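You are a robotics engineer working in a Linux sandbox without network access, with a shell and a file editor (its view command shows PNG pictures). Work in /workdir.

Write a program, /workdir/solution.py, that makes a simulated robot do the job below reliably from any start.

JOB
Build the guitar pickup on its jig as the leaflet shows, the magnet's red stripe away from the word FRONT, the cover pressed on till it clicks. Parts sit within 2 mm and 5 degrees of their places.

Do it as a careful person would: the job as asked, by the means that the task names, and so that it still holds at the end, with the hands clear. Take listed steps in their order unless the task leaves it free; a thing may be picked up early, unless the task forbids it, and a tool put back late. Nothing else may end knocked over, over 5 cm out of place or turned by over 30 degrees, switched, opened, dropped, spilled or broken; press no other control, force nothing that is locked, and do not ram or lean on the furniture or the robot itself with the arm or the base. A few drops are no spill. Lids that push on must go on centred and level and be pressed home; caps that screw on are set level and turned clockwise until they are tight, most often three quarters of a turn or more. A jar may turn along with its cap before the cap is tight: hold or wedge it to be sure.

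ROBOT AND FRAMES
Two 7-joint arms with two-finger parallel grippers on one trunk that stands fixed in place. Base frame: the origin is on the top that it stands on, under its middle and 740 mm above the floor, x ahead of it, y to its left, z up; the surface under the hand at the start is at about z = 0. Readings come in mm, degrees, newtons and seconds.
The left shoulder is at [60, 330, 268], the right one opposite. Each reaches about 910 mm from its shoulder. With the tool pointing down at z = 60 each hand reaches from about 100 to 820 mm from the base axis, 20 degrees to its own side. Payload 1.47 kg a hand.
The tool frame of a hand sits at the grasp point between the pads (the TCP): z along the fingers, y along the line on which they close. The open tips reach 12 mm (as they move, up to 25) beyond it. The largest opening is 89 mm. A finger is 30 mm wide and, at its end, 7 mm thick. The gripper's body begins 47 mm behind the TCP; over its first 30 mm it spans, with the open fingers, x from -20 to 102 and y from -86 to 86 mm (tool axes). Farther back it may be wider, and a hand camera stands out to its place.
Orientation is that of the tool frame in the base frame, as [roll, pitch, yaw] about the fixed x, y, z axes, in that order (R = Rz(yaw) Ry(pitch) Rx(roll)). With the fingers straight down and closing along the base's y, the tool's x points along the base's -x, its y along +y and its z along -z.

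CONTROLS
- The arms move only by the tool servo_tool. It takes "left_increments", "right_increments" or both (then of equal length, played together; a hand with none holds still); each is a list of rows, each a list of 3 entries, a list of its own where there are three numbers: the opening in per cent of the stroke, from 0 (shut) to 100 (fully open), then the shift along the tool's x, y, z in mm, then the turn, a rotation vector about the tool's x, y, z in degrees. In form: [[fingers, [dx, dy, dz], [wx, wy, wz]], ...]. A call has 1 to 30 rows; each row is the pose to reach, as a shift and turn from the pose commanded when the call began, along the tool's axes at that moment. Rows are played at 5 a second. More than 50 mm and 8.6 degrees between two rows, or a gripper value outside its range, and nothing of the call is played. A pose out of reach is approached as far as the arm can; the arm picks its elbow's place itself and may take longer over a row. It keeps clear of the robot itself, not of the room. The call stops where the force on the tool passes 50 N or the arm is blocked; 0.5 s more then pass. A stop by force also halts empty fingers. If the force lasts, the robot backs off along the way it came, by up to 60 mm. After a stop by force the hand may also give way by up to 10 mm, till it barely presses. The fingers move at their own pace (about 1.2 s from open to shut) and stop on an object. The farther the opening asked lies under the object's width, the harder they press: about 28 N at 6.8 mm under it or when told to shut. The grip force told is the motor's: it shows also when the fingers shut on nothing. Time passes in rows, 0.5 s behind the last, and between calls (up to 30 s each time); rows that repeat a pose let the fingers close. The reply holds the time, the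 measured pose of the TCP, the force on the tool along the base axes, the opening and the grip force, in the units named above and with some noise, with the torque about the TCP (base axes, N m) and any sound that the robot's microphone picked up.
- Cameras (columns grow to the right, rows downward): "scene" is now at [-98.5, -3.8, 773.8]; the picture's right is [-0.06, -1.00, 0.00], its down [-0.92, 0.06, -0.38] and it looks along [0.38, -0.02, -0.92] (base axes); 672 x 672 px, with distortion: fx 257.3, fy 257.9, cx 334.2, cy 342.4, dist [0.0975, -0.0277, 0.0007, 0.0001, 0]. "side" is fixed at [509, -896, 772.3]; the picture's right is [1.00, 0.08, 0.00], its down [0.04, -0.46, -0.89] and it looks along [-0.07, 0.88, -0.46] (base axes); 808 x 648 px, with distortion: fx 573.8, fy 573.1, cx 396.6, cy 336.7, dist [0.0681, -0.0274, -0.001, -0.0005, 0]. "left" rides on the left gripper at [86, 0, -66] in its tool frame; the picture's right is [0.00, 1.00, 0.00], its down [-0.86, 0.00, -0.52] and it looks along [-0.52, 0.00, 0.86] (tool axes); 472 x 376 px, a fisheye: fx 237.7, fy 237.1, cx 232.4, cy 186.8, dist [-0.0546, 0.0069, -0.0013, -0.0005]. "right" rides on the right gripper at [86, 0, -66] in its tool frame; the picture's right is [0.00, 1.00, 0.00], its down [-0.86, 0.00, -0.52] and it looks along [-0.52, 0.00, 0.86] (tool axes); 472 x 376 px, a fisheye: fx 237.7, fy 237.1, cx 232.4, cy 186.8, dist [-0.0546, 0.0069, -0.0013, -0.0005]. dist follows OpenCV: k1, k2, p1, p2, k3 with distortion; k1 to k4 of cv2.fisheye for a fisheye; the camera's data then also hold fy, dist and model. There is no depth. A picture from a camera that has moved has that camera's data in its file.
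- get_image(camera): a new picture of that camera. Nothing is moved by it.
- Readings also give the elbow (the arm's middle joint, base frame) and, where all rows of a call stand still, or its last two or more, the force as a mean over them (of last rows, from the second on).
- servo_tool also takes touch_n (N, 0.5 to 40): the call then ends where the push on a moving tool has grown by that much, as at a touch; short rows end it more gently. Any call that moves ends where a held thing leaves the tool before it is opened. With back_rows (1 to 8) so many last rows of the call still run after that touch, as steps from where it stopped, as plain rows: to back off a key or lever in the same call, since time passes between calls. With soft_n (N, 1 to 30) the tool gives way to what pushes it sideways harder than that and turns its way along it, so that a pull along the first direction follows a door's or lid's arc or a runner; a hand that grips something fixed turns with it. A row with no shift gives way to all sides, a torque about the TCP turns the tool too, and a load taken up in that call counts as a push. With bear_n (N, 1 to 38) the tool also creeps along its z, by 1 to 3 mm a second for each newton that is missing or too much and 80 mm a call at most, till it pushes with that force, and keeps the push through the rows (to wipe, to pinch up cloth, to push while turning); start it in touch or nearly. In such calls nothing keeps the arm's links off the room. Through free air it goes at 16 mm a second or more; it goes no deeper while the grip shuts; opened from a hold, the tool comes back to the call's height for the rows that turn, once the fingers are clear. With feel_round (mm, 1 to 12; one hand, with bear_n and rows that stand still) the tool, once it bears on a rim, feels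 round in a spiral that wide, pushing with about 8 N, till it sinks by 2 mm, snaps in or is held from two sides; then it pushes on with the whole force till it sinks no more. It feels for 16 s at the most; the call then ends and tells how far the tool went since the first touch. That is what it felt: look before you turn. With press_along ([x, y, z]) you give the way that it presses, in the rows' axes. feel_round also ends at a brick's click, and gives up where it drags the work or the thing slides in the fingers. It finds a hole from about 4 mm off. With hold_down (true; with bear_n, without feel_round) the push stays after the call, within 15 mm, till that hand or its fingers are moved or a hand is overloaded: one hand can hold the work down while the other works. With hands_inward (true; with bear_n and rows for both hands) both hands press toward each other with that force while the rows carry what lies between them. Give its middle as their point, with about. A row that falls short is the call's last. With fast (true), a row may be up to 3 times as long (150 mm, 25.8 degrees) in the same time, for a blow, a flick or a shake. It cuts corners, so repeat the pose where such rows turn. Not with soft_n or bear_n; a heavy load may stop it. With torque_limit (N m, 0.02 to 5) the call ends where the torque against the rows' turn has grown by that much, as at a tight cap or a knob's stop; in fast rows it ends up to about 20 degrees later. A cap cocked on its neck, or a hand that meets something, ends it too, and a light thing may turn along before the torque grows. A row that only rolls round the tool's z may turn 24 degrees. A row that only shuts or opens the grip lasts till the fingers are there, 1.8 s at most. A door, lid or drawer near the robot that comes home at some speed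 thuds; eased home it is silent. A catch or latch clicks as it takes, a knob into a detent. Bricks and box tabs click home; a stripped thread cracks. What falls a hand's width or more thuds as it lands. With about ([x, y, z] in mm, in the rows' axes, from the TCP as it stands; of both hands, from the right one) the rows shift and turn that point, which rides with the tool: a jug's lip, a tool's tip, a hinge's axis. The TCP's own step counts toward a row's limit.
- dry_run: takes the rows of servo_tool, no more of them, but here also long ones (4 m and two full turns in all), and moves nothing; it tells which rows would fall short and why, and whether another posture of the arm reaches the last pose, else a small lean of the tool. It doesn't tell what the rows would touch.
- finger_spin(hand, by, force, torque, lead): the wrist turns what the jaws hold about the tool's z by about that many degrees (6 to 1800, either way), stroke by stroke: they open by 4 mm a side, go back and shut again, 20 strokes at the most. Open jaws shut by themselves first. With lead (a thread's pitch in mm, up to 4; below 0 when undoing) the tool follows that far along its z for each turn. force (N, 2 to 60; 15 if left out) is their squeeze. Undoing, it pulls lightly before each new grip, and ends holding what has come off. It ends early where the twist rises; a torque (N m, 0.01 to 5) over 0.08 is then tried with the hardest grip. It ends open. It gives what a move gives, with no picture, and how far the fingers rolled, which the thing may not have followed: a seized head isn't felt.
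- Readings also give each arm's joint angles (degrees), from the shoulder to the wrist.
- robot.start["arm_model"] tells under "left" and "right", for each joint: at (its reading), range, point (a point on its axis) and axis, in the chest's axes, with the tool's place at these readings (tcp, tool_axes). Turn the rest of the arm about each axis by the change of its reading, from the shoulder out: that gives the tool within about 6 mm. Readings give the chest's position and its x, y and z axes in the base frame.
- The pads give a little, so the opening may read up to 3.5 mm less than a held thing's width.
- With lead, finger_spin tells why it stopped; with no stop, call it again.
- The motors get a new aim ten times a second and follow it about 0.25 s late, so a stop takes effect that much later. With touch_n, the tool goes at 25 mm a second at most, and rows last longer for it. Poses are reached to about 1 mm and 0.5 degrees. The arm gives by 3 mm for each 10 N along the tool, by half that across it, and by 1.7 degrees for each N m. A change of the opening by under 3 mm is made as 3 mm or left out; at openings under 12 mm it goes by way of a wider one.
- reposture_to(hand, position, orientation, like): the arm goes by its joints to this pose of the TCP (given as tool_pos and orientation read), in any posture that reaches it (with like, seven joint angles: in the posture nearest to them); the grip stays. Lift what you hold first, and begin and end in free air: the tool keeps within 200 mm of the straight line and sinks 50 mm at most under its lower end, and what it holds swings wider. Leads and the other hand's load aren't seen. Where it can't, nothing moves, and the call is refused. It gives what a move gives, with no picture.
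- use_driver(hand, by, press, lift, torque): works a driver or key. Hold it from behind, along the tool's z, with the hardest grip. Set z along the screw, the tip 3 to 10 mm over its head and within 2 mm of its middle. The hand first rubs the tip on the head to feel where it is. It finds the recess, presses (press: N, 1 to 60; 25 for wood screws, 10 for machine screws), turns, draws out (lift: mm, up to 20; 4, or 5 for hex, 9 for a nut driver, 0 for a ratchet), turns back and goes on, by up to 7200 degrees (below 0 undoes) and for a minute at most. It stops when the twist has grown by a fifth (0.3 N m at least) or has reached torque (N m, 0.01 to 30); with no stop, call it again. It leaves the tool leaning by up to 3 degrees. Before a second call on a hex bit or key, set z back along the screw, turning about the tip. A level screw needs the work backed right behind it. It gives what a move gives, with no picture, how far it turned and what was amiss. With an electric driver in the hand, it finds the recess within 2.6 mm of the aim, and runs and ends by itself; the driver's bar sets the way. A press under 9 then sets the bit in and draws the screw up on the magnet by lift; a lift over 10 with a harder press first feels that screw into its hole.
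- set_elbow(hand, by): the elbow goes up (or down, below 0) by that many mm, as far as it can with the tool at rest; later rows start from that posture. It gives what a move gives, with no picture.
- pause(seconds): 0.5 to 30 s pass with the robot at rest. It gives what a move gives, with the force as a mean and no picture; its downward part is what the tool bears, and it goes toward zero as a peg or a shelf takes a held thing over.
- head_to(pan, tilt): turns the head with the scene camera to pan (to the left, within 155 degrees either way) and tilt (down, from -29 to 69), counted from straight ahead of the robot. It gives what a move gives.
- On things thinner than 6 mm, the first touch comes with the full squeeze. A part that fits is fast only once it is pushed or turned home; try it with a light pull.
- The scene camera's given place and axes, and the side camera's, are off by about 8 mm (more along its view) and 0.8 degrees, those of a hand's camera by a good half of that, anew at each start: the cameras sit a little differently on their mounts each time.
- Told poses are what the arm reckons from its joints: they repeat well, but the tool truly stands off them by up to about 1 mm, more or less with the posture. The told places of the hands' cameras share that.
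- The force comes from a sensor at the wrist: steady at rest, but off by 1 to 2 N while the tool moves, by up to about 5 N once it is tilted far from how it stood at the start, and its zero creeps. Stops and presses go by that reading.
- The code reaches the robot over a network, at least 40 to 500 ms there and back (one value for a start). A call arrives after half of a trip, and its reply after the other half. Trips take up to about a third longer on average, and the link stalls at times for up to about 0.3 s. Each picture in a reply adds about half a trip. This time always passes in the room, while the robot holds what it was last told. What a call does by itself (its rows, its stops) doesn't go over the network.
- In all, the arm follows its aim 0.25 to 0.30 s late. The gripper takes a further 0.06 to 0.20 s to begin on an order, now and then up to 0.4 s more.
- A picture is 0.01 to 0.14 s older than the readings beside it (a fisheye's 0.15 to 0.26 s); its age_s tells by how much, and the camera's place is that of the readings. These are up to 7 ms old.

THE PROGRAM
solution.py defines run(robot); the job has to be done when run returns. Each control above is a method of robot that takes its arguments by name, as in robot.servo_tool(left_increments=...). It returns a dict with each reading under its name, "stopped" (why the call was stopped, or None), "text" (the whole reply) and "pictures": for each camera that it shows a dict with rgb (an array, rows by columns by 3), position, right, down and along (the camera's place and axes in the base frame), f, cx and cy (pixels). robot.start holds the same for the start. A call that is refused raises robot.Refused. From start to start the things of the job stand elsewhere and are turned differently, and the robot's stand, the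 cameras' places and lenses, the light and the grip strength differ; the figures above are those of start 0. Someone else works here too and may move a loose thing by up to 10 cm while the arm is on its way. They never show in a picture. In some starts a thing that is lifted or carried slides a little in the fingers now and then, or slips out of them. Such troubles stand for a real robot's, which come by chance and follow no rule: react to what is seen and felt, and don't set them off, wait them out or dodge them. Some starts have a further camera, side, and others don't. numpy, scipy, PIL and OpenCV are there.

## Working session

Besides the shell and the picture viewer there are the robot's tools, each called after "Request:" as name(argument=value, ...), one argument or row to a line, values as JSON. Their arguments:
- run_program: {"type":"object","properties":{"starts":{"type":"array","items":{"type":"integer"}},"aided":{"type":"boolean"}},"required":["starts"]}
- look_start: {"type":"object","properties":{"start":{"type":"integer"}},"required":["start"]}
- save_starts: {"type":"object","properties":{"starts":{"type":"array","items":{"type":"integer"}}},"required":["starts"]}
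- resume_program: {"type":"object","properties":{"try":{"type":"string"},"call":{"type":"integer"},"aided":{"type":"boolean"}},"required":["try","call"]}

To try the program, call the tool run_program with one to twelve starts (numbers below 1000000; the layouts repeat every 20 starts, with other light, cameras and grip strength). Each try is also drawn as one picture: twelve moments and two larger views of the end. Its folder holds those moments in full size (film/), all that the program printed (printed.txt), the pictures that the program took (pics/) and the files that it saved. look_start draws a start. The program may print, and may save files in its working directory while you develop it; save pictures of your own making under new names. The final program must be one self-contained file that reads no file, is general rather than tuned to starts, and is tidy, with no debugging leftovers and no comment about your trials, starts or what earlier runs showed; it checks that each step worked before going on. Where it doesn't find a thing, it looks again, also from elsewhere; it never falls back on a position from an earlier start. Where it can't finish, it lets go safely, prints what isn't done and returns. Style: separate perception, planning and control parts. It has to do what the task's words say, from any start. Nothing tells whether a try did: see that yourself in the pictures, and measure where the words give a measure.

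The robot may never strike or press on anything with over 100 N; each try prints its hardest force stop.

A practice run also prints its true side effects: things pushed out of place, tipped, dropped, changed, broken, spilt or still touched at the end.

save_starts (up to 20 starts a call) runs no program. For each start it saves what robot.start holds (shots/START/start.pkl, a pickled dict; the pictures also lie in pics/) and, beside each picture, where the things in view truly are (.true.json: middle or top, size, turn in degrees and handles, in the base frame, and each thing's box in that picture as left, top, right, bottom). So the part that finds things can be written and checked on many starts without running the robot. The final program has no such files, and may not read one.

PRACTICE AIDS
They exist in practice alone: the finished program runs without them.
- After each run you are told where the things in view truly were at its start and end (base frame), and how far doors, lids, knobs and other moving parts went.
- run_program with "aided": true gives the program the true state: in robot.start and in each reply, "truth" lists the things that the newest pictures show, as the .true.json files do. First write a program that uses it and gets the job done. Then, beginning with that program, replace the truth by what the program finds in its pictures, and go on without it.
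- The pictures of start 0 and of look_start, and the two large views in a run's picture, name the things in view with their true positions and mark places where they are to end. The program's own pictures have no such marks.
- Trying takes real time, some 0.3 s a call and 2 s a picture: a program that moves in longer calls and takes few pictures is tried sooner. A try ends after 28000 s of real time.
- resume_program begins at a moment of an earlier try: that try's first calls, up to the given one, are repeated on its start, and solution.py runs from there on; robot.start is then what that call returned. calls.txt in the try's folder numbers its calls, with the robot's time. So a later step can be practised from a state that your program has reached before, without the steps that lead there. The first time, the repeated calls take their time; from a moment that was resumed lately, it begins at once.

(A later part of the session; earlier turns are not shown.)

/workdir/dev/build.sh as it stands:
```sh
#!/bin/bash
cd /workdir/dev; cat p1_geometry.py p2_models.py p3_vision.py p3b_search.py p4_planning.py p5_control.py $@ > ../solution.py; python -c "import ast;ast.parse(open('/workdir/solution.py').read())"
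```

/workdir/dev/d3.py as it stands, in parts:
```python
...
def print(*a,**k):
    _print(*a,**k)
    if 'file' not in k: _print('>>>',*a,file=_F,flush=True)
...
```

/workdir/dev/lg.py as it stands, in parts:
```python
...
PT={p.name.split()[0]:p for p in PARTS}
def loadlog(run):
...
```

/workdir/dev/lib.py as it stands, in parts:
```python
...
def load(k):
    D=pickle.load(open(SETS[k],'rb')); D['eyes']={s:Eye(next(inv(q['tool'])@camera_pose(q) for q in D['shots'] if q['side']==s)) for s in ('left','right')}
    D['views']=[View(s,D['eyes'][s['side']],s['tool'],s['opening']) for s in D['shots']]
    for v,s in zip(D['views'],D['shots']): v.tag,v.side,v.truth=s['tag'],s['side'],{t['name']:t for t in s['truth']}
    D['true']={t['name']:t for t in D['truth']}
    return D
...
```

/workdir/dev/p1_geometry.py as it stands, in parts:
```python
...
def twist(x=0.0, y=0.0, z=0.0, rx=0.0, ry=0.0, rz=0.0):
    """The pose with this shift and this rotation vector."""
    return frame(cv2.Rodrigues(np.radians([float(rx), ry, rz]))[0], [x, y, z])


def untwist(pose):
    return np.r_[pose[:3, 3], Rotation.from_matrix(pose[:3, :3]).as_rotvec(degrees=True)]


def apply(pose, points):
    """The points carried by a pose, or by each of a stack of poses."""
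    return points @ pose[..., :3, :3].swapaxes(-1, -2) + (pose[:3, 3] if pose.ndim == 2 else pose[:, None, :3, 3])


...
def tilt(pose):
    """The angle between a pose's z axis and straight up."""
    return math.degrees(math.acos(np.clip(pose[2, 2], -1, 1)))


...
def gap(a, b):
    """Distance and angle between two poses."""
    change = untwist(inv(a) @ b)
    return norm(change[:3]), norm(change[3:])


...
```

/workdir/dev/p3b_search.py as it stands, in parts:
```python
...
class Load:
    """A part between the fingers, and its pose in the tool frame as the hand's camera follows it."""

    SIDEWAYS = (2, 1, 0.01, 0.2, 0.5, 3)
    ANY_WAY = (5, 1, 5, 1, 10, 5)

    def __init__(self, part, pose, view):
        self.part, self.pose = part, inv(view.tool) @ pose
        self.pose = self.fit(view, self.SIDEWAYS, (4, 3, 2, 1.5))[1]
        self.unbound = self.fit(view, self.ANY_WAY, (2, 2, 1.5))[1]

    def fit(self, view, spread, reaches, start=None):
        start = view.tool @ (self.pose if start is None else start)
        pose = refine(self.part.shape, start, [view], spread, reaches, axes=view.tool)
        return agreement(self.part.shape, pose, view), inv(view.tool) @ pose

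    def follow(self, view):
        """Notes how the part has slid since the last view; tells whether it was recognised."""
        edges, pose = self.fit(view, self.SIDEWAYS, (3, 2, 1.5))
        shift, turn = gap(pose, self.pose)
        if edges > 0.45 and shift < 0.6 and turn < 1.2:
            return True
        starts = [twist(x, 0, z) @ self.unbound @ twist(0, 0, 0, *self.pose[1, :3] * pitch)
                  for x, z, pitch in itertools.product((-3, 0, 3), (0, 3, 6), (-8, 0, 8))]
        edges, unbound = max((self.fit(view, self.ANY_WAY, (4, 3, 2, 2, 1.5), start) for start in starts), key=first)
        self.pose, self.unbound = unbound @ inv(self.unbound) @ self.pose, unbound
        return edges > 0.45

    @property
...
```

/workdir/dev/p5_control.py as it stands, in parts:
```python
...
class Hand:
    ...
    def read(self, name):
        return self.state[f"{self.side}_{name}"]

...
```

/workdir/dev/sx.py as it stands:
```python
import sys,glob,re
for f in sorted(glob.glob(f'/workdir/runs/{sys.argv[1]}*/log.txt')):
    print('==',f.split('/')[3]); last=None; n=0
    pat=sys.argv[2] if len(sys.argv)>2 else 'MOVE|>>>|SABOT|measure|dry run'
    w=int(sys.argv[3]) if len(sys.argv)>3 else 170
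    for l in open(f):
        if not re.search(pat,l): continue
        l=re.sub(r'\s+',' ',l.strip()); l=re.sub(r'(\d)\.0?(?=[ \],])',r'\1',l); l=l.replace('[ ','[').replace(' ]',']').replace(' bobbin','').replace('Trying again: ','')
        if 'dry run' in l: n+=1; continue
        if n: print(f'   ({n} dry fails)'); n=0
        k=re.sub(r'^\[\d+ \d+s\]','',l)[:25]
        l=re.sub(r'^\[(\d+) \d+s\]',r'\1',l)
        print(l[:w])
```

View /workdir/v/a.png

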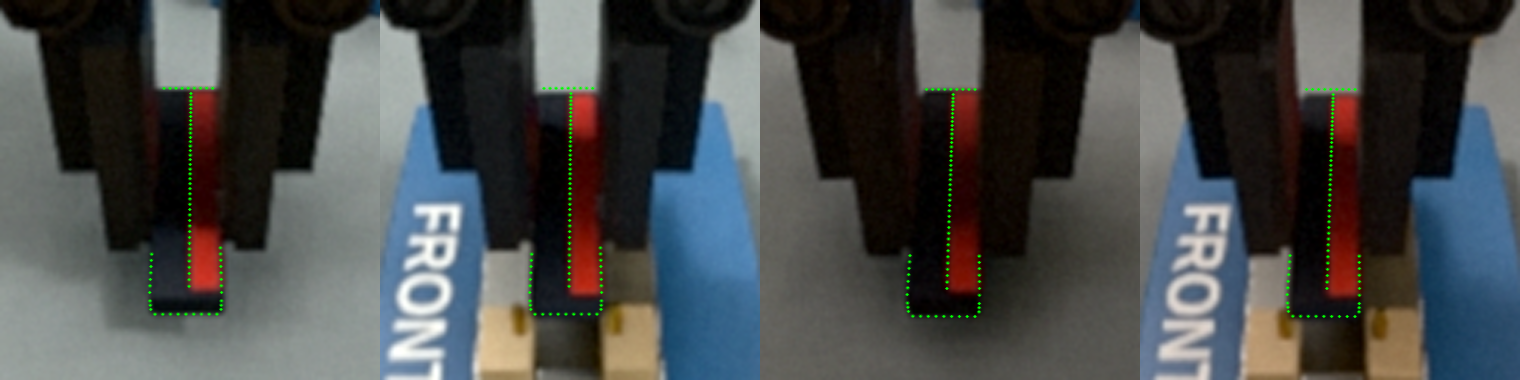

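```bash
cd /workdir/dev; export OMP_NUM_THREADS=1 OPENBLAS_NUM_THREADS=1; cat > t20.py <<'E'
exec(open('/workdir/dev/lg.py').read())
C=pickle.load(open('cases18.pkl','rb')); out=[]; cur=None
for c in C:
    if c[0]!=cur: V,S=loadlog(c[0]); cur=c[0]
    part=PT[c[1].split()[0]]; a,b=V[c[2]],V[c[3]]
    l=Load(part,a.tool@c[4],a)
    e,p=l.fit(b,l.SIDEWAYS,(3,2,1.5)); sh,tu=gap(p,l.pose)
    if e>0.45 and sh<0.6 and tu<1.2: continue
    res={}
    for name,spread in (('any',l.ANY_WAY),('tight',(1,1,2,1,2,3))):
        starts = [twist(x, 0, z) @ l.unbound @ twist(0, 0, 0, *l.pose[1, :3] * pitch) for x, z, pitch in itertools.product((-3, 0, 3), (0, 3, 6), (-8, 0, 8))]
        res[name]=[l.fit(b,spread,(4,3,2,2,1.5),s) for s in starts]
    out.append((c[0],c[1],c[3],l.pose,l.unbound,res,b.tool,c[5],c[6]))
pickle.dump(out,open('c20.pkl','wb'))
E
python t20.py; cat > t21.py <<'E'
exec(open('/workdir/dev/lg.py').read())
for run,name,i,pose,unb,res,tool,centre,t in pickle.load(open('c20.pkl','rb')):
    part=PT[name.split()[0]]; mid=part.shape.middle; s=f'{run[1:]} {name[:5]} t{t}'
    def cost(q):
        d=apply(q,mid)-apply(unb,mid); r=untwist(q@inv(unb))[3:]
        return abs(d[0])+(0.4*d[2] if d[2]>0 else -d[2])+0.4*norm(r)
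    for kind,k in (('any',0),('any',0.02),('tight',0.01),('tight',0.02)):
        e,q=max(res[kind],key=lambda x:x[0]-k*cost(x[1])); p=q@inv(unb)@pose
        err=apply(p,mid)-apply(inv(tool),centre)
        s+=f' | {e:.2f} x{err[0]:5.1f} z{err[2]:5.1f} t{tilt(tool@p):4.1f}'
    print(s)
E
python t21.py
```

```text
24_start21 black t1 | 0.89 x  0.1 z -0.3 t 0.8 | 0.89 x  0.1 z -0.3 t 0.8 | 0.90 x -0.2 z  0.0 t 0.5 | 0.90 x -0.2 z  0.0 t 0.5
25_start32 basep t3 | 0.88 x -0.1 z  1.3 t 2.0 | 0.88 x -0.1 z  1.3 t 2.0 | 0.88 x  0.0 z  1.2 t 2.0 | 0.88 x  0.0 z  1.2 t 2.0
25_start35 black t1 | 0.86 x  0.8 z -0.1 t 0.1 | 0.86 x  0.8 z -0.1 t 0.1 | 0.86 x  0.8 z -0.1 t 0.7 | 0.86 x  0.8 z -0.1 t 0.7
25_start37 basep t3 | 0.87 x  0.1 z  1.0 t 2.4 | 0.87 x  0.1 z  0.9 t 2.4 | 0.87 x  0.1 z  1.0 t 2.4 | 0.87 x  0.1 z  1.0 t 2.4
27_start25 basep t3 | 0.87 x -1.5 z  1.0 t 2.4 | 0.87 x -1.5 z  1.0 t 2.4 | 0.87 x -1.5 z  0.9 t 2.4 | 0.87 x -1.5 z  0.9 t 2.4
27_start25 magne t1 | 0.95 x -1.4 z  2.2 t 2.1 | 0.94 x -0.3 z  1.1 t 1.2 | 0.93 x -0.2 z  1.0 t 1.1 | 0.93 x -0.2 z  1.0 t 1.1
27_start30 black t3 | 0.91 x -0.4 z  0.4 t 2.7 | 0.91 x -0.3 z  0.4 t 2.6 | 0.92 x -0.0 z  0.0 t 2.2 | 0.92 x -0.0 z  0.0 t 2.2
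27_start30 cream t3 | 0.90 x -0.7 z  0.7 t 7.1 | 0.90 x -0.7 z  0.7 t 7.1 | 0.89 x -0.8 z  0.9 t 6.0 | 0.89 x -0.8 z  0.9 t 6.0
27_start36 black t0 | 0.90 x  0.1 z -0.1 t 0.7 | 0.90 x  0.1 z -0.1 t 0.7 | 0.90 x  0.1 z -0.1 t 0.7 | 0.90 x  0.1 z -0.1 t 0.7
29_start27 cover t0 | 0.86 x -0.6 z  1.0 t 0.2 | 0.86 x -0.6 z  1.0 t 0.2 | 0.87 x -0.5 z  0.9 t 0.2 | 0.87 x -0.5 z  0.9 t 0.2
31_start31 cream t1 | 0.89 x  0.1 z  0.5 t 5.3 | 0.89 x  0.1 z  0.5 t 5.3 | 0.89 x  0.2 z  0.5 t 5.5 | 0.88 x -0.5 z  1.0 t 5.1
31_start35 basep t3 | 0.87 x -1.5 z  1.5 t 2.5 | 0.87 x -1.5 z  1.5 t 2.5 | 0.87 x -1.2 z  1.2 t 2.6 | 0.87 x -1.2 z  1.2 t 2.6
32_start23 black t0 | 0.84 x -0.1 z  0.6 t 0.8 | 0.84 x -0.1 z  0.6 t 0.8 | 0.85 x  0.1 z  0.5 t 0.5 | 0.85 x  0.1 z  0.5 t 0.5
32_start32 basep t3 | 0.87 x -0.5 z  1.7 t 2.3 | 0.87 x -0.5 z  1.7 t 2.3 | 0.85 x -0.4 z  1.6 t 2.3 | 0.85 x -0.4 z  1.6 t 2.3
33_start40 magne t0 | 0.95 x -4.7 z  2.7 t 3.7 | 0.92 x -0.7 z  1.5 t 0.7 | 0.92 x -0.5 z  1.3 t 0.5 | 0.91 x -0.0 z  0.8 t 0.2
33_start40 cover t0 | 0.88 x  0.2 z -0.3 t 0.3 | 0.88 x  0.2 z -0.3 t 0.3 | 0.88 x  0.2 z -0.3 t 0.2 | 0.88 x  0.2 z -0.3 t 0.2
33_start42 cover t1 | 0.90 x -0.5 z  0.2 t 0.2 | 0.90 x -0.5 z  0.2 t 0.1 | 0.90 x -0.5 z  0.2 t 0.1 | 0.90 x -0.5 z  0.2 t 0.1
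33_start46 cream t1 | 0.79 x -1.8 z  2.0 t 1.1 | 0.79 x -1.5 z  1.7 t 1.0 | 0.81 x -1.0 z  1.4 t 1.5 | 0.81 x -1.0 z  1.4 t 1.5
```

```bash
cd /workdir/dev; export OMP_NUM_THREADS=1 OPENBLAS_NUM_THREADS=1; python - <<'E'
def sub(f,a,b):
    s=open(f).read(); assert s.count(a)==1,(f,a); open(f,'w').write(s.replace(a,b))
sub('p3b_search.py',"ANY_WAY = (5, 1, 5, 1, 10, 5)","ANY_WAY = (1, 1, 2, 1, 2, 3)")
sub('p3b_search.py','''        edges, unbound = max((self.fit(view, self.ANY_WAY, (4, 3, 2, 2, 1.5), start) for start in starts), key=first)
        self.pose, self.unbound = unbound @ inv(self.unbound) @ self.pose, unbound
        return edges > 0.45
''','''        fits = [self.fit(view, self.ANY_WAY, (4, 3, 2, 2, 1.5), start) for start in starts]
        edges, unbound = max(fits, key=lambda fit: fit[0] - 0.015 * self.oddness(fit[1]))
        self.pose, self.unbound = unbound @ inv(self.unbound) @ self.pose, unbound
        return edges > 0.45

    def oddness(self, pose):
        """How unlikely a slide to this pose is: small ones, and those out of the fingers, are the likelier."""
        ahead, _, out = apply(pose, self.part.shape.middle) - apply(self.unbound, self.part.shape.middle)
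        return abs(ahead) + max(-out, 0.4 * out) + 0.4 * gap(pose, self.unbound)[1]
''')
E
cat > t22.py <<'E'
exec(open('/workdir/dev/lg.py').read())
C=pickle.load(open('cases18.pkl','rb')); cur=None; E={}
for c in C:
    if c[0]!=cur: V,S=loadlog(c[0]); cur=c[0]
    part=PT[c[1].split()[0]]; a,b=V[c[2]],V[c[3]]
    l=Load(part,a.tool@c[4],a); p0=l.pose; ok=l.follow(b)
    err=apply(l.pose,part.shape.middle)-apply(inv(b.tool),c[5]); E.setdefault(c[1],[]).append(err)
    if l.pose is not p0: print(c[0][1:],c[1][:5],ok,err,'t',c[6],round(tilt(b.tool@l.pose),1))
for k,e in E.items(): print(k,len(e),np.mean(e,0),np.std(e,0),np.abs(e).max(0))
E
python t22.py | sed 's/  */ /g'
```

```text
24_start21 black True [-0.64 -0.21 0.4 ] t 1 0.3
25_start32 basep True [-0.07 0.4 1.31] t 3 2.0
25_start35 black True [ 0.6 -0.77 0.08] t 1 0.6
25_start37 basep True [0.2 0.54 0.81] t 3 2.4
27_start25 basep True [-1.43 0.21 0.9 ] t 3 2.4
27_start25 magne True [0.01 0.13 0.81] t 1 1.0
27_start30 black True [-0.37 0.22 0.39] t 3 2.4
27_start30 cream True [-0.64 0.65 0.78] t 3 5.6
27_start36 black True [ 0.12 -0.42 -0.09] t 0 0.7
29_start27 cover True [-0.55 -0.19 0.96] t 0 0.2
31_start31 cream True [-0.2 -0.15 0.88] t 1 4.8
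31_start35 basep True [-1.12 -0.4 1.12] t 3 2.6
32_start23 black True [ 0.3 -0.71 0.29] t 0 0.6
32_start32 basep True [-0.26 0.73 1.51] t 3 2.3
33_start40 magne True [-0.46 0.61 1.27] t 0 0.5
33_start40 cover True [ 0.22 0.02 -0.33] t 0 0.3
33_start42 cover True [-0.44 -0.31 0.15] t 1 0.1
33_start46 cream True [-0.78 -0.1 1.14] t 1 1.4
baseplate 48 [-0.12 0.09 0.86] [0.57 0.45 0.41] [1.43 1.03 1.64]
magnet 46 [-0.16 -0.03 0.31] [0.55 0.48 0.44] [1.49 1.17 1.27]
black bobbin 44 [-0.01 0.04 0.25] [0.53 0.57 0.43] [1.38 1.36 1.41]
cream bobbin 42 [-0.27 -0.02 0.25] [0.55 0.39 0.46] [1.52 1.05 1.42]
cover 41 [-0.04 0.09 0.3 ] [0.6 0.49 0.34] [2.12 1.26 0.96]
```

```bash
cd /workdir/dev; ./build.sh d3.py
```

```text
(no output)
```

Request:
run_program(
  starts=[50,51,52,53,54,55,56,57,58,59],
  aided=true,
)

```text
start 50: the program ran to its end; ended at 586 s after 389 calls; force stops 0; side effects: none; picture: runs/034_start50/film.png
truly, at the start (base frame, mm): pickup baseplate middle [174.0, 37.0, 16.0], turned -24.0 degrees; bar magnet middle [340.0, 130.0, 20.0], turned 90.0 degrees; black coil bobbin middle [436.0, -181.0, 6.0], turned 171.0 degrees; cream coil bobbin middle [180.0, -44.0, 12.0], turned -115.0 degrees; pickup cover middle [302.0, -196.0, 19.0], turned -76.0 degrees; guitar pickup leaflet middle [579.0, -15.0, 133.0], turned -91.0 degrees; pickup jig middle [295.0, -10.0, 22.0], turned -90.0 degrees; pickup work board middle [295.0, -10.0, 9.0], turned -90.0 degrees; yellow pedal lead middle [314.0, -473.0, 4.0]; yellow patch plug middle [205.0, -452.0, 7.0], turned -90.0 degrees; yellow patch plug middle [205.0, -494.0, 7.0], turned -90.0 degrees; green pedal lead middle [314.0, -557.0, 4.0]
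truly, at the end (base frame, mm): pickup baseplate middle [295.0, -11.0, 38.0], turned -90.0 degrees; bar magnet middle [295.0, -11.0, 39.0], turned -90.0 degrees; black coil bobbin middle [287.0, -11.0, 47.0], turned -90.0 degrees; cream coil bobbin middle [303.0, -11.0, 47.0], turned 90.0 degrees; pickup cover middle [295.0, -11.0, 45.0], turned -90.0 degrees; blue pedal lead middle [314.0, 453.0, 4.0]; yellow pedal lead middle [314.0, -473.0, 4.0]; blue patch plug middle [205.0, 432.0, 7.0], turned -90.0 degrees; yellow patch plug middle [205.0, -452.0, 7.0], turned -90.0 degrees; blue patch plug middle [205.0, 474.0, 7.0], turned -90.0 degrees; yellow patch plug middle [205.0, -494.0, 7.0], turned -90.0 degrees; red pedal lead middle [314.0, 537.0, 4.0]; red patch plug middle [205.0, 516.0, 7.0], turned -90.0 degrees; green patch plug middle [205.0, -536.0, 7.0], turned -90.0 degrees; green pedal lead middle [314.0, -557.0, 4.0]; red patch plug middle [205.0, 558.0, 7.0], turned -90.0 degrees
truly, parts that move: drum pad set power switch turns from 0 (shut) to 36 (open) degrees: -0 at the start, -0 to -0 on the way, -0 at the end
Trying again: the cover did not come up.
The pickup is built, and its cover has clicked.

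start 51: the program ran to its end; ended at 461 s after 337 calls; force stops 0; side effects: none; picture: runs/034_start51/film.png
truly, at the start (base frame, mm): pickup baseplate middle [188.0, 73.0, 16.0], turned -127.0 degrees; bar magnet middle [340.0, 130.0, 20.0], turned 90.0 degrees; black coil bobbin middle [451.0, 34.0, 6.0], turned -158.0 degrees; cream coil bobbin middle [157.0, 215.0, 6.0], turned -89.0 degrees; pickup cover middle [293.0, -150.0, 19.0], turned -90.0 degrees; pickup jig middle [295.0, -10.0, 22.0], turned -90.0 degrees; pickup work board middle [295.0, -10.0, 9.0], turned -90.0 degrees; guitar pickup leaflet middle [596.0, 22.0, 133.0], turned -91.0 degrees; blue pedal lead middle [314.0, 453.0, 4.0]; blue patch plug middle [205.0, 432.0, 7.0], turned -90.0 degrees; blue patch plug middle [205.0, 474.0, 7.0], turned -90.0 degrees
truly, at the end (base frame, mm): pickup baseplate middle [295.0, -11.0, 38.0], turned 90.0 degrees; bar magnet middle [295.0, -11.0, 39.0], turned -90.0 degrees; black coil bobbin middle [287.0, -11.0, 47.0], turned -90.0 degrees; cream coil bobbin middle [303.0, -11.0, 47.0], turned 90.0 degrees; pickup cover middle [295.0, -11.0, 45.0], turned -90.0 degrees; blue pedal lead middle [314.0, 453.0, 4.0]; yellow pedal lead middle [314.0, -473.0, 4.0]; blue patch plug middle [205.0, 432.0, 7.0], turned -90.0 degrees; yellow patch plug middle [205.0, -452.0, 7.0], turned -90.0 degrees; blue patch plug middle [205.0, 474.0, 7.0], turned -90.0 degrees; yellow patch plug middle [205.0, -494.0, 7.0], turned -90.0 degrees; red pedal lead middle [314.0, 537.0, 4.0]; red patch plug middle [205.0, 516.0, 7.0], turned -90.0 degrees; green patch plug middle [205.0, -536.0, 7.0], turned -90.0 degrees; green pedal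 lead middle [314.0, -557.0, 4.0]; red patch plug middle [205.0, 558.0, 7.0], turned -90.0 degrees
The pickup is built, and its cover has clicked.

start 52: the program ran to its end; ended at 644 s after 379 calls; force stops 0; side effects: none; picture: runs/034_start52/film.png
truly, at the start (base frame, mm): pickup baseplate middle [111.0, -11.0, 11.0], turned -91.0 degrees; bar magnet middle [290.0, 180.0, 20.0], turned 90.0 degrees; black coil bobbin middle [383.0, -37.0, 6.0], turned -67.0 degrees; cream coil bobbin middle [118.0, -150.0, 6.0], turned -110.0 degrees; pickup cover middle [248.0, -112.0, 19.0], turned -43.0 degrees; guitar pickup leaflet middle [525.0, 130.0, 133.0], turned -92.0 degrees; pickup jig middle [245.0, 40.0, 22.0], turned -90.0 degrees; pickup work board middle [245.0, 40.0, 9.0], turned -90.0 degrees; yellow pedal lead middle [264.0, -423.0, 4.0]; drum pad set volume knob middle [761.0, -220.0, 84.0], turned to 0.0 degrees (shut 0.0, open 270.0); yellow patch plug middle [155.0, -402.0, 7.0], turned -90.0 degrees; green pedal lead middle [264.0, -507.0, 4.0]; yellow patch plug middle [155.0, -444.0, 7.0], turned -90.0 degrees
truly, at the end (base frame, mm): pickup baseplate middle [245.0, 40.0, 38.0], turned -90.0 degrees; bar magnet middle [245.0, 40.0, 39.0], turned -89.0 degrees; black coil bobbin middle [237.0, 40.0, 47.0], turned 90.0 degrees; cream coil bobbin middle [253.0, 40.0, 47.0], turned 90.0 degrees; pickup cover middle [245.0, 40.0, 45.0], turned 90.0 degrees; yellow pedal lead middle [264.0, -423.0, 4.0]; blue pedal lead middle [264.0, 503.0, 4.0]; green pedal lead middle [264.0, -507.0, 4.0]; yellow patch plug middle [155.0, -402.0, 7.0], turned -90.0 degrees; yellow patch plug middle [155.0, -444.0, 7.0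], turned -90.0 degrees; green patch plug middle [155.0, -486.0, 7.0], turned -90.0 degrees; green patch plug middle [155.0, -528.0, 7.0], turned -90.0 degrees; red pedal lead middle [264.0, 587.0, 4.0]; red patch plug middle [155.0, 608.0, 7.0], turned -90.0 degrees; guitar pickup leaflet middle [525.0, 130.0, 133.0], turned -92.0 degrees
truly, parts that move: drum pad set volume knob turns from 0 (shut) to 270 (open) degrees: 0 at the start, 0 to 0 on the way, 0 at the end
The pickup is built, and its cover has clicked.

start 53: the program ran to its end; ended at 973 s after 1007 calls; force stops 0; side effects: none; picture: runs/034_start53/film.png
truly, at the start (base frame, mm): pickup baseplate middle [145.0, 38.0, 16.0], turned -38.0 degrees; bar magnet middle [290.0, 180.0, 20.0], turned 90.0 degrees; black coil bobbin middle [316.0, -150.0, 15.0], turned 84.0 degrees; cream coil bobbin middle [120.0, -72.0, 11.0], turned -41.0 degrees; pickup cover middle [252.0, -153.0, 19.0], turned -116.0 degrees; guitar pickup leaflet middle [516.0, 34.0, 133.0], turned -96.0 degrees; pickup jig middle [245.0, 40.0, 22.0], turned -90.0 degrees; pickup work board middle [245.0, 40.0, 9.0], turned -90.0 degrees; yellow pedal lead middle [264.0, -423.0, 4.0]; yellow patch plug middle [155.0, -402.0, 7.0], turned -90.0 degrees
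truly, at the end (base frame, mm): pickup baseplate middle [245.0, 40.0, 38.0], turned -90.0 degrees; bar magnet middle [245.0, 39.0, 39.0], turned -90.0 degrees; black coil bobbin middle [237.0, 40.0, 47.0], turned 90.0 degrees; cream coil bobbin middle [253.0, 39.0, 47.0], turned -90.0 degrees; pickup cover middle [245.0, 40.0, 45.0], turned -90.0 degrees; yellow pedal lead middle [264.0, -423.0, 4.0]; blue pedal lead middle [264.0, 503.0, 4.0]; green pedal lead middle [264.0, -507.0, 4.0]; yellow patch plug middle [155.0, -402.0, 7.0], turned -90.0 degrees; yellow patch plug middle [155.0, -444.0, 7.0], turned -90.0 degrees; blue patch plug middle [155.0, 482.0, 7.0], turned -90.0 degrees; green patch plug middle [155.0, -486.0, 7.0], turned -90.0 degrees; blue patch plug middle [155.0, 524.0, 7.0], turned -90.0 degrees; green patch plug middle [155.0, -528.0, 7.0], turned -90.0 degrees; red pedal lead middle [264.0, 587.0, 4.0]; red patch plug middle [155.0, 566.0, 7.0], turned -90.0 degrees
truly, parts that move: drum pad set volume knob turns from 0 (shut) to 270 (open) degrees: 0 at the start, 0 to 0 on the way, 0 at the end
Trying again: the left hand did not get through (stopped in row 15 (left hand): the held thing left the tool; the commanded pose is now the measured one).
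Trying again: the right hand did not get through (None).
Trying again: the right hand did not get through (None).
Trying again: the cream bobbin did not come up.
Trying again: the left hand did not get through (stopped in row 4 (left hand): the held thing left the tool; the commanded pose is now the measured one).
Trying again: the fingers missed the cream bobbin.
The pickup is built, and its cover has clicked.

start 54: the program ran to its end; ended at 605 s after 346 calls; force stops 0; side effects: none; picture: runs/034_start54/film.png
truly, at the start (base frame, mm): pickup baseplate middle [87.0, 71.0, 16.0], turned 22.0 degrees; bar magnet middle [240.0, 180.0, 20.0], turned 90.0 degrees; black coil bobbin middle [355.0, -38.0, 6.0], turned -110.0 degrees; cream coil bobbin middle [145.0, -133.0, 15.0], turned -107.0 degrees; pickup cover middle [193.0, -100.0, 19.0], turned -90.0 degrees; guitar pickup leaflet middle [493.0, -16.0, 133.0], turned -89.0 degrees; drum pad set volume knob middle [711.0, -220.0, 84.0], turned to 0.0 degrees (shut 0.0, open 270.0); pickup jig middle [195.0, 40.0, 22.0], turned -90.0 degrees; pickup work board middle [195.0, 40.0, 9.0], turned -90.0 degrees; drum pad set power switch middle [706.0, -370.0, 90.0], turned to -0.0 degrees (shut 0.0, open 36.0); yellow pedal lead middle [214.0, -423.0, 4.0]
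truly, at the end (base frame, mm): pickup baseplate middle [195.0, 40.0, 38.0], turned -90.0 degrees; bar magnet middle [195.0, 40.0, 39.0], turned -90.0 degrees; black coil bobbin middle [187.0, 40.0, 47.0], turned -90.0 degrees; cream coil bobbin middle [203.0, 40.0, 47.0], turned 90.0 degrees; pickup cover middle [195.0, 40.0, 45.0], turned -91.0 degrees; yellow pedal lead middle [214.0, -423.0, 4.0]; blue pedal lead middle [214.0, 503.0, 4.0]; green pedal lead middle [214.0, -507.0, 4.0]; yellow patch plug middle [105.0, -402.0, 7.0], turned -90.0 degrees; yellow patch plug middle [105.0, -444.0, 7.0], turned -90.0 degrees; red pedal lead middle [214.0, 587.0, 4.0]; blue patch plug middle [105.0, 482.0, 7.0], turned -90.0 degrees; green patch plug middle [105.0, -486.0, 7.0], turned -90.0 degrees; blue patch plug middle [105.0, 524.0, 7.0], turned -90.0 degrees; green patch plug middle [105.0, -528.0, 7.0], turned -90.0 degrees; red patch plug middle [105.0, 566.0, 7.0], turned -90.0 degrees
truly, parts that move: drum pad set volume knob turns from 0 (shut) to 270 (open) degrees: 0 at the start, 0 to 0 on the way, 0 at the end; drum pad set power switch turns from 0 (shut) to 36 (open) degrees: -0 at the start, -0 to -0 on the way, -0 at the end; teal box left side turns from 90 (shut) to 0 (open) degrees: 0 at the start, 0 to 0 on the way, 0 at the end; teal box left front ear turns from 90 (shut) to 0 (open) degrees: -0 at the start, -0 to -0 on the way, -0 at the end
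The pickup is built, and its cover has clicked.

start 55: the program ran to its end; ended at 476 s after 299 calls; force stops 0; side effects: none; picture: runs/034_start55/film.png
truly, at the start (base frame, mm): pickup baseplate middle [161.0, 25.0, 16.0], turned -33.0 degrees; bar magnet middle [340.0, 130.0, 20.0], turned 90.0 degrees; black coil bobbin middle [456.0, -62.0, 6.0], turned -176.0 degrees; cream coil bobbin middle [209.0, -82.0, 15.0], turned 106.0 degrees; pickup cover middle [305.0, -188.0, 19.0], turned 26.0 degrees; pickup jig middle [295.0, -10.0, 22.0], turned -90.0 degrees; pickup work board middle [295.0, -10.0, 9.0], turned -90.0 degrees; guitar pickup leaflet middle [605.0, -36.0, 133.0], turned -92.0 degrees
truly, at the end (base frame, mm): pickup baseplate middle [295.0, -10.0, 38.0], turned -90.0 degrees; bar magnet middle [295.0, -10.0, 39.0], turned -90.0 degrees; black coil bobbin middle [287.0, -10.0, 47.0], turned -90.0 degrees; cream coil bobbin middle [303.0, -10.0, 47.0], turned -90.0 degrees; pickup cover middle [295.0, -10.0, 45.0], turned -90.0 degrees; blue pedal lead middle [314.0, 453.0, 4.0]; yellow pedal lead middle [314.0, -473.0, 4.0]; blue patch plug middle [205.0, 432.0, 7.0], turned -90.0 degrees; yellow patch plug middle [205.0, -452.0, 7.0], turned -90.0 degrees; blue patch plug middle [205.0, 474.0, 7.0], turned -90.0 degrees; yellow patch plug middle [205.0, -494.0, 7.0], turned -90.0 degrees; red pedal lead middle [314.0, 537.0, 4.0]; red patch plug middle [205.0, 516.0, 7.0], turned -90.0 degrees; green patch plug middle [205.0, -536.0, 7.0], turned -90.0 degrees; green pedal lead middle [314.0, -557.0, 4.0]; red patch plug middle [205.0, 558.0, 7.0], turned -90.0 degrees
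The pickup is built, and its cover has clicked.

start 56: the program ran to its end; ended at 528 s after 373 calls; force stops 0; side effects: none; picture: runs/034_start56/film.png
truly, at the start (base frame, mm): pickup baseplate middle [160.0, 232.0, 11.0], turned 63.0 degrees; bar magnet middle [340.0, 180.0, 20.0], turned 90.0 degrees; black coil bobbin middle [454.0, -50.0, 6.0], turned -133.0 degrees; cream coil bobbin middle [157.0, -154.0, 6.0], turned 118.0 degrees; pickup cover middle [285.0, -153.0, 19.0], turned 6.0 degrees; guitar pickup leaflet middle [604.0, -11.0, 133.0], turned -91.0 degrees; pickup jig middle [295.0, 40.0, 22.0], turned -90.0 degrees; pickup work board middle [295.0, 40.0, 9.0], turned -90.0 degrees; blue pedal lead middle [314.0, 503.0, 4.0]
truly, at the end (base frame, mm): pickup baseplate middle [295.0, 40.0, 38.0], turned 90.0 degrees; bar magnet middle [295.0, 40.0, 39.0], turned -90.0 degrees; black coil bobbin middle [287.0, 40.0, 47.0], turned 90.0 degrees; cream coil bobbin middle [303.0, 40.0, 47.0], turned -91.0 degrees; pickup cover middle [295.0, 40.0, 45.0], turned -90.0 degrees; yellow pedal lead middle [314.0, -423.0, 4.0]; yellow patch plug middle [205.0, -402.0, 7.0], turned -90.0 degrees; yellow patch plug middle [205.0, -444.0, 7.0], turned -90.0 degrees; blue pedal lead middle [314.0, 503.0, 4.0]; green pedal lead middle [314.0, -507.0, 4.0]; blue patch plug middle [205.0, 482.0, 7.0], turned -90.0 degrees; green patch plug middle [205.0, -486.0, 7.0], turned -90.0 degrees; blue patch plug middle [205.0, 524.0, 7.0], turned -90.0 degrees; green patch plug middle [205.0, -528.0, 7.0], turned -90.0 degrees; red patch plug middle [205.0, 566.0, 7.0], turned -90.0 degrees; red pedal lead middle [314.0, 587.0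, 4.0]
truly, parts that move: drum pad set volume knob turns from 0 (shut) to 270 (open) degrees: 0 at the start, 0 to 0 on the way, 0 at the end
The pickup is built, and its cover has clicked.

start 57: the program ran to its end; ended at 558 s after 349 calls; force stops 0; side effects: none; picture: runs/034_start57/film.png
truly, at the start (base frame, mm): pickup baseplate middle [270.0, 139.0, 20.0], turned 179.0 degrees; bar magnet middle [340.0, 180.0, 20.0], turned 90.0 degrees; black coil bobbin middle [421.0, -154.0, 11.0], turned 45.0 degrees; cream coil bobbin middle [200.0, 72.0, 15.0], turned -169.0 degrees; pickup cover middle [293.0, -100.0, 19.0], turned -90.0 degrees; pickup jig middle [295.0, 40.0, 22.0], turned -90.0 degrees; guitar pickup leaflet middle [580.0, 98.0, 133.0], turned -89.0 degrees; pickup work board middle [295.0, 40.0, 9.0], turned -90.0 degrees; yellow pedal lead middle [314.0, -423.0, 4.0]
truly, at the end (base frame, mm): pickup baseplate middle [295.0, 39.0, 38.0], turned -90.0 degrees; bar magnet middle [295.0, 39.0, 39.0], turned -90.0 degrees; black coil bobbin middle [287.0, 39.0, 47.0], turned 90.0 degrees; cream coil bobbin middle [303.0, 39.0, 47.0], turned 89.0 degrees; pickup cover middle [295.0, 39.0, 45.0], turned -91.0 degrees; yellow pedal lead middle [314.0, -423.0, 4.0]; yellow patch plug middle [205.0, -402.0, 7.0], turned -90.0 degrees; yellow patch plug middle [205.0, -444.0, 7.0], turned -90.0 degrees; blue pedal lead middle [314.0, 503.0, 4.0]; green pedal lead middle [314.0, -507.0, 4.0]; blue patch plug middle [205.0, 482.0, 7.0], turned -90.0 degrees; green patch plug middle [205.0, -486.0, 7.0], turned -90.0 degrees; blue patch plug middle [205.0, 524.0, 7.0], turned -90.0 degrees; green patch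 plug middle [205.0, -528.0, 7.0], turned -90.0 degrees; red patch plug middle [205.0, 566.0, 7.0], turned -90.0 degrees; red pedal lead middle [314.0, 587.0, 4.0]
The pickup is built, and its cover has clicked.

start 58: the program ran to its end; ended at 568 s after 329 calls; force stops 0; side effects: none; picture: runs/034_start58/film.png
truly, at the start (base frame, mm): pickup baseplate middle [220.0, -69.0, 20.0], turned 174.0 degrees; bar magnet middle [340.0, 230.0, 20.0], turned 90.0 degrees; black coil bobbin middle [404.0, 213.0, 15.0], turned -1.0 degrees; cream coil bobbin middle [161.0, 219.0, 6.0], turned -98.0 degrees; pickup cover middle [317.0, -100.0, 19.0], turned 145.0 degrees; guitar pickup leaflet middle [593.0, 93.0, 133.0], turned -85.0 degrees; pickup jig middle [295.0, 90.0, 22.0], turned -90.0 degrees; pickup work board middle [295.0, 90.0, 9.0], turned -90.0 degrees; blue pedal lead middle [314.0, 553.0, 4.0]; red pedal lead middle [314.0, 637.0, 4.0]; blue patch plug middle [205.0, 532.0, 7.0], turned -90.0 degrees; blue patch plug middle [205.0, 574.0, 7.0], turned -90.0 degrees; red patch plug middle [205.0, 616.0, 7.0], turned -90.0 degrees; red patch plug middle [205.0, 658.0, 7.0], turned -90.0 degrees
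truly, at the end (base frame, mm): pickup baseplate middle [295.0, 90.0, 38.0], turned 90.0 degrees; bar magnet middle [295.0, 90.0, 39.0], turned -90.0 degrees; black coil bobbin middle [287.0, 90.0, 47.0], turned 90.0 degrees; cream coil bobbin middle [303.0, 90.0, 47.0], turned -89.0 degrees; pickup cover middle [295.0, 90.0, 45.0], turned 90.0 degrees; green pedal lead middle [314.0, -457.0, 4.0]; yellow pedal lead middle [314.0, -373.0, 4.0]; green patch plug middle [205.0, -436.0, 7.0], turned -90.0 degrees; yellow patch plug middle [205.0, -394.0, 7.0], turned -90.0 degrees; green patch plug middle [205.0, -478.0, 7.0], turned -90.0 degrees; yellow patch plug middle [205.0, -352.0, 7.0], turned -90.0 degrees; blue patch plug middle [205.0, 532.0, 7.0], turned -90.0 degrees; blue pedal lead middle [314.0, 553.0, 4.0]; blue patch plug middle [205.0, 574.0, 7.0], turned -90.0 degrees; red patch plug middle [205.0, 616.0, 7.0], turned -90.0 degrees; red pedal lead middle [314.0, 637.0, 4.0]
Trying again: the right hand did not get through (stopped in row 6 (right hand): the held thing left the tool; the commanded pose is now the measured one).
The pickup is built, and its cover has clicked.

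start 59: the program ran to its end; ended at 589 s after 369 calls; force stops 0; side effects: none; picture: runs/034_start59/film.png
truly, at the start (base frame, mm): pickup baseplate middle [157.0, 96.0, 11.0], turned -85.0 degrees; bar magnet middle [340.0, 130.0, 20.0], turned 90.0 degrees; black coil bobbin middle [446.0, 56.0, 6.0], turned 145.0 degrees; cream coil bobbin middle [201.0, -10.0, 15.0], turned -123.0 degrees; pickup cover middle [293.0, -150.0, 19.0], turned -90.0 degrees; guitar pickup leaflet middle [600.0, 64.0, 133.0], turned -90.0 degrees; pickup jig middle [295.0, -10.0, 22.0], turned -90.0 degrees; pickup work board middle [295.0, -10.0, 9.0], turned -90.0 degrees; blue pedal lead middle [314.0, 453.0, 4.0]; blue patch plug middle [205.0, 432.0, 7.0], turned -90.0 degrees
truly, at the end (base frame, mm): pickup baseplate middle [295.0, -10.0, 38.0], turned -90.0 degrees; bar magnet middle [295.0, -10.0, 39.0], turned -90.0 degrees; black coil bobbin middle [287.0, -10.0, 47.0], turned -90.0 degrees; cream coil bobbin middle [303.0, -10.0, 47.0], turned -90.0 degrees; pickup cover middle [295.0, -10.0, 45.0], turned -90.0 degrees; blue pedal lead middle [314.0, 453.0, 4.0]; yellow pedal lead middle [314.0, -473.0, 4.0]; blue patch plug middle [205.0, 432.0, 7.0], turned -90.0 degrees; yellow patch plug middle [205.0, -452.0, 7.0], turned -90.0 degrees; blue patch plug middle [205.0, 474.0, 7.0], turned -90.0 degrees; yellow patch plug middle [205.0, -494.0, 7.0], turned -90.0 degrees; red pedal lead middle [314.0, 537.0, 4.0]; red patch plug middle [205.0, 516.0, 7.0], turned -90.0 degrees; green patch plug middle [205.0, -536.0, 7.0], turned -90.0 degrees; green pedal lead middle [314.0, -557.0, 4.0]; red patch plug middle [205.0,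 558.0, 7.0], turned -90.0 degrees
Trying again: the baseplate has been moved.
Trying again: the black bobbin did not come up.
The pickup is built, and its cover has clicked.
```

```bash
cd /workdir/dev; python sx.py 034_start53 "MOVE|>>>|measure|dry run|play |release|load " 185 | sed -n 1,60p
```

```text
== 034_start53
68 measure baseplate True [14, 15] [146.8 36.5 5.2 0.1 7.2 142.2] [0.88, 0.87] true [145, 38, 16] y-38 t7
74 MOVE left baseplate fit [-12 0 30.8 180 0 180] 39.9 cost 27 at [153.2 31.6 37.2 179.9 -7.2 -37.8] to [245.8 39.7 27 0 0 89.8]
81 load 17 [-12.1 0.1 30.3 180 0.2 179.5] unbound [-12.1 0.1 30.3 179.9 0.3 179.5] prior [-11.5 0.4 30.3 -180 -0.1 180] 0.85
95 release [245.7 39.8 26.6 0.1 -0.2 90.4] 31.6 21.7
110 measure magnet True [21, 22] [290.7 179.9 16.9 -0 0 90.1] [1, 1] true [290, 180, 20] y90 t0
115 MOVE left magnet fit [0 0 26.5 180 0 0] 18.3 cost 14 at [290.7 179.9 43.4 180 0 90.1] to [245.7 39.2 36.3 -0 0 -89.7]
122 load 24 [0.1 -0 27.4 -180 0.4 0.2] unbound [0.1 -0 27.3 -179.9 0.5 0.2] prior [0.2 -0.4 27.4 180 0.3 -0.1] 1.0
126 play left stopped stopped in row 15 (left hand): the held thing left the tool; the commanded pose is now the measured one heard None [265.6 98.4 81.3 -179.7 0.3 -12.2] [0 0.1 -0.2]
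126 release [265.5 98.5 53.9 0.3 -0.1 -12.4] 2.8 0.0
>>> the left hand did not get through (stopped in row 15 (left hand): the held thing left the tool; the commanded pose is now the measured one).
135 measure magnet False [25, 26] [265.5 98.5 53.9 0.3 -0.1 -12.4] [0.16, 0.12] true [261, 123, 12] y11 t180
148 measure magnet True [29, 30] [262.1 122.3 13.6 180 -0 11.4] [0.91, 1] true [261, 123, 12] y11 t180
159 MOVE left magnet LAY [-0 -6 -19.7 -0 0 90] 57.7 cost 1475 at [260.9 128.2 33.3 -180 -0 -78.6] to [289.8 179.6 21.6 -180 -0 90.4]
166 load 34 [6.1 0.1 19.1 0 0.3 -89.9] unbound [6.2 0.1 19 0.4 0.4 -89.9] prior [6 0.1 19.1 -0 0.3 -90] 0.68
176 release [289.6 179.7 21.6 179.8 0.1 90.6] 50 22.0
185 measure magnet True [35, 36] [289.3 179.5 21.6 -180 0 91] [1, 0.94] true [289, 180, 20] y91 t180
192 MOVE right magnet LAY [0 11.1 -16.8 -0 -30 90] 57.7 cost 54 at [300.3 179.7 38.4 180 30 1] to [292.1 179.7 23.2 104.9 0 -89.6]
199 load 38 [-1.5 0.3 20.1 -30.1 0.1 -89.8] unbound [-1.5 0.3 20.2 -30.2 0.2 -89.7] prior [-0.9 0.3 20.1 -30.1 0.1 -90] 1.0
210 release [292.3 179.9 23.4 105 -0 -89.5] 50 21.3
219 measure magnet True [39, 40] [294.3 180.2 22.5 90 -0.1 -89.4] [0.98, 0.96] true [291, 180, 23] y-89 t90
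223 MOVE right magnet LAY [0 17.9 17.7 -180 -80 -90] 57.7 cost 120 at [276.5 180.1 40.4 -179.9 10 -179.4] to [213.9 170.1 11.1 25 0 -89.6]
230 load 42 [-14.6 0.3 20.8 -100.2 0.2 -91] unbound [-13.9 0.2 20 -100 0.3 -91] prior [-14.2 0.2 20.8 -100.2 0.2 -90] 1.0
241 release [213.6 170.5 10.6 25.1 0.3 -89.9] 50 21.5
250 measure magnet True [43, 44] [215.1 170.1 8.9 0 -0 -89.9] [1, 0.88] true [214, 170, 12] y-90 t0
254 MOVE right magnet fit [0 0 26.5 180 0 180] 18.3 cost 13 at [215.1 170.1 35.4 180 0 90.1] to [245.7 39.2 36.3 -0 0 -89.7]
261 load 46 [1.1 0.2 26.5 -179.9 0.3 179.8] unbound [1.2 0.2 26.4 -179.9 0.3 179.8] prior [0.5 0.2 26.5 -179.9 0.2 179.9] 0.88
276 release [246.5 39.4 40.9 0 -0.2 -90.3] 10.8 20.7
291 measure black True [50, 51] [316.4 -150.7 9 -0 0 83.9] [0.88, 0.8] true [316, -150, 15] y84 t0
296 MOVE right black fit [0 0 24.2 180 0 -90] 66 cost 0 at [316.4 -150.7 33.2 180 -0 -6.1] to [238.1 39.2 41.2 0 -0 89.8]
303 load 53 [-0.3 0.2 24 179.9 0 -90.1] unbound [0.5 0.1 23.2 -179.6 0.2 -89.9] prior [-0.3 0.1 24 179.6 -0 -90.1] 0.87
323 release [238 39 42.3 0 0.1 90] 57.5 21.1
>>> the right hand did not get through (None).
   (29 dry fails)
377 measure cream True [58, 59] [120.8 -71.9 6.2 8.9 -9.9 -41.5] [0.88, 0.91] true [120, -72, 11] y-41 t14
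   (178 dry fails)
>>> the right hand did not get through (None).
   (21 dry fails)
588 measure cream True [60, 61] [121 -71.8 6.2 -8.8 9.9 138.6] [0.9, 0.92] true [120, -72, 11] y-41 t14
   (185 dry fails)
785 MOVE left cream LAY [-4.1 0 28.4 180 10 180] 23.1 cost 41 at [117.5 -74.5 34.6 -171.4 -0.1 -39.9] to [195.7 -88.2 9 0 -0 90]
792 load 65 [0.3 0 29 -179.8 -10.1 179.4] unbound [0.7 -0 28.5 180 -10.3 179.4] prior [0.9 0 29 -179.8 -10.1 179.7] 0.85
793 play left stopped stopped in row 11 (left hand): the held thing left the tool; the commanded pose is now the measured one heard None [118.4 -76.2 72.7 -171.2 0.1 -39.3] [-0.2 -0.1 -
793 release [121.4 -73 44 -8.8 10 139.8] 0 0.0
>>> the cream did not come up.
802 measure cream True [66, 67] [113.6 -75.1 0 -0 -0 114.9] [0.84, 0.73] true [113, -75, 6] y-65 t0
816 MOVE left cream LAY [8 0 29 180 10 180] 23.1 cost 51 at [110.2 -67.8 29 -180 10 -65.1] to [195.7 -88.2 9 0 -0 90]
823 load 71 [13.5 -0.2 27.2 -179.9 -10.3 -179.6] unbound [14 -0.2 26.6 179.8 -10.5 -179.6] prior [13.4 0.6 27.2 -179.9 -10.3 -179.9] 0.81
826 play left stopped stopped in row 4 (left hand): the held thing left the tool; the commanded pose is now the measured one heard None [152.5 -73.4 70.6 -179.7 9.9 -77.5] [0.2 0.3 -0.7
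826 release [154.7 -81.7 41.5 -0.2 0.4 102] 6.4 0.0
>>> the left hand did not get through (stopped in row 4 (left hand): the held thing left the tool; the commanded pose is now the measured one).
835 measure cream True [72, 73] [123.4 -78.6 4.8 -1.3 -10.4 -96.7] [0.58, 0.62] true [120, -77, 6] y-105 t0
846 MOVE left cream LAY [-0 -9 29.1 180 10 90] 66 cost 69 at [115.8 -72.4 33.6 169.4 11.1 -8.8] to [195.7 -88.2 9 0 -0 90]
852 release None 50 0.0
>>> the fingers missed the cream.
861 measure cream True [77, 78] [120 -82.6 0 0 -0 75.6] [0.86, 0.9] true [119, -82, 6] y-105 t0
874 MOVE left cream LAY [0 9.5 26.2 180 -10 90] 66 cost 61 at [110.8 -80.2 26.2 180 -10 165.6] to [195.7 -88.2 9 -0 0 -90]
881 load 82 [-13.7 0.2 24.7 170.6 0 90.6] unbound [-13.1 0.1 24.3 171.9 0 90.5] prior [-14.3 0.4 24.7 170.2 0 90.2] 0.92
894 release [195.3 -88.2 9 0.1 -0 -90.2] 57.5 21.9
903 measure cream True [83, 84] [195.5 -87.9 9 -0 -0 89.9] [0.9, 0.87] true [195, -87, 15] y90 t0
```

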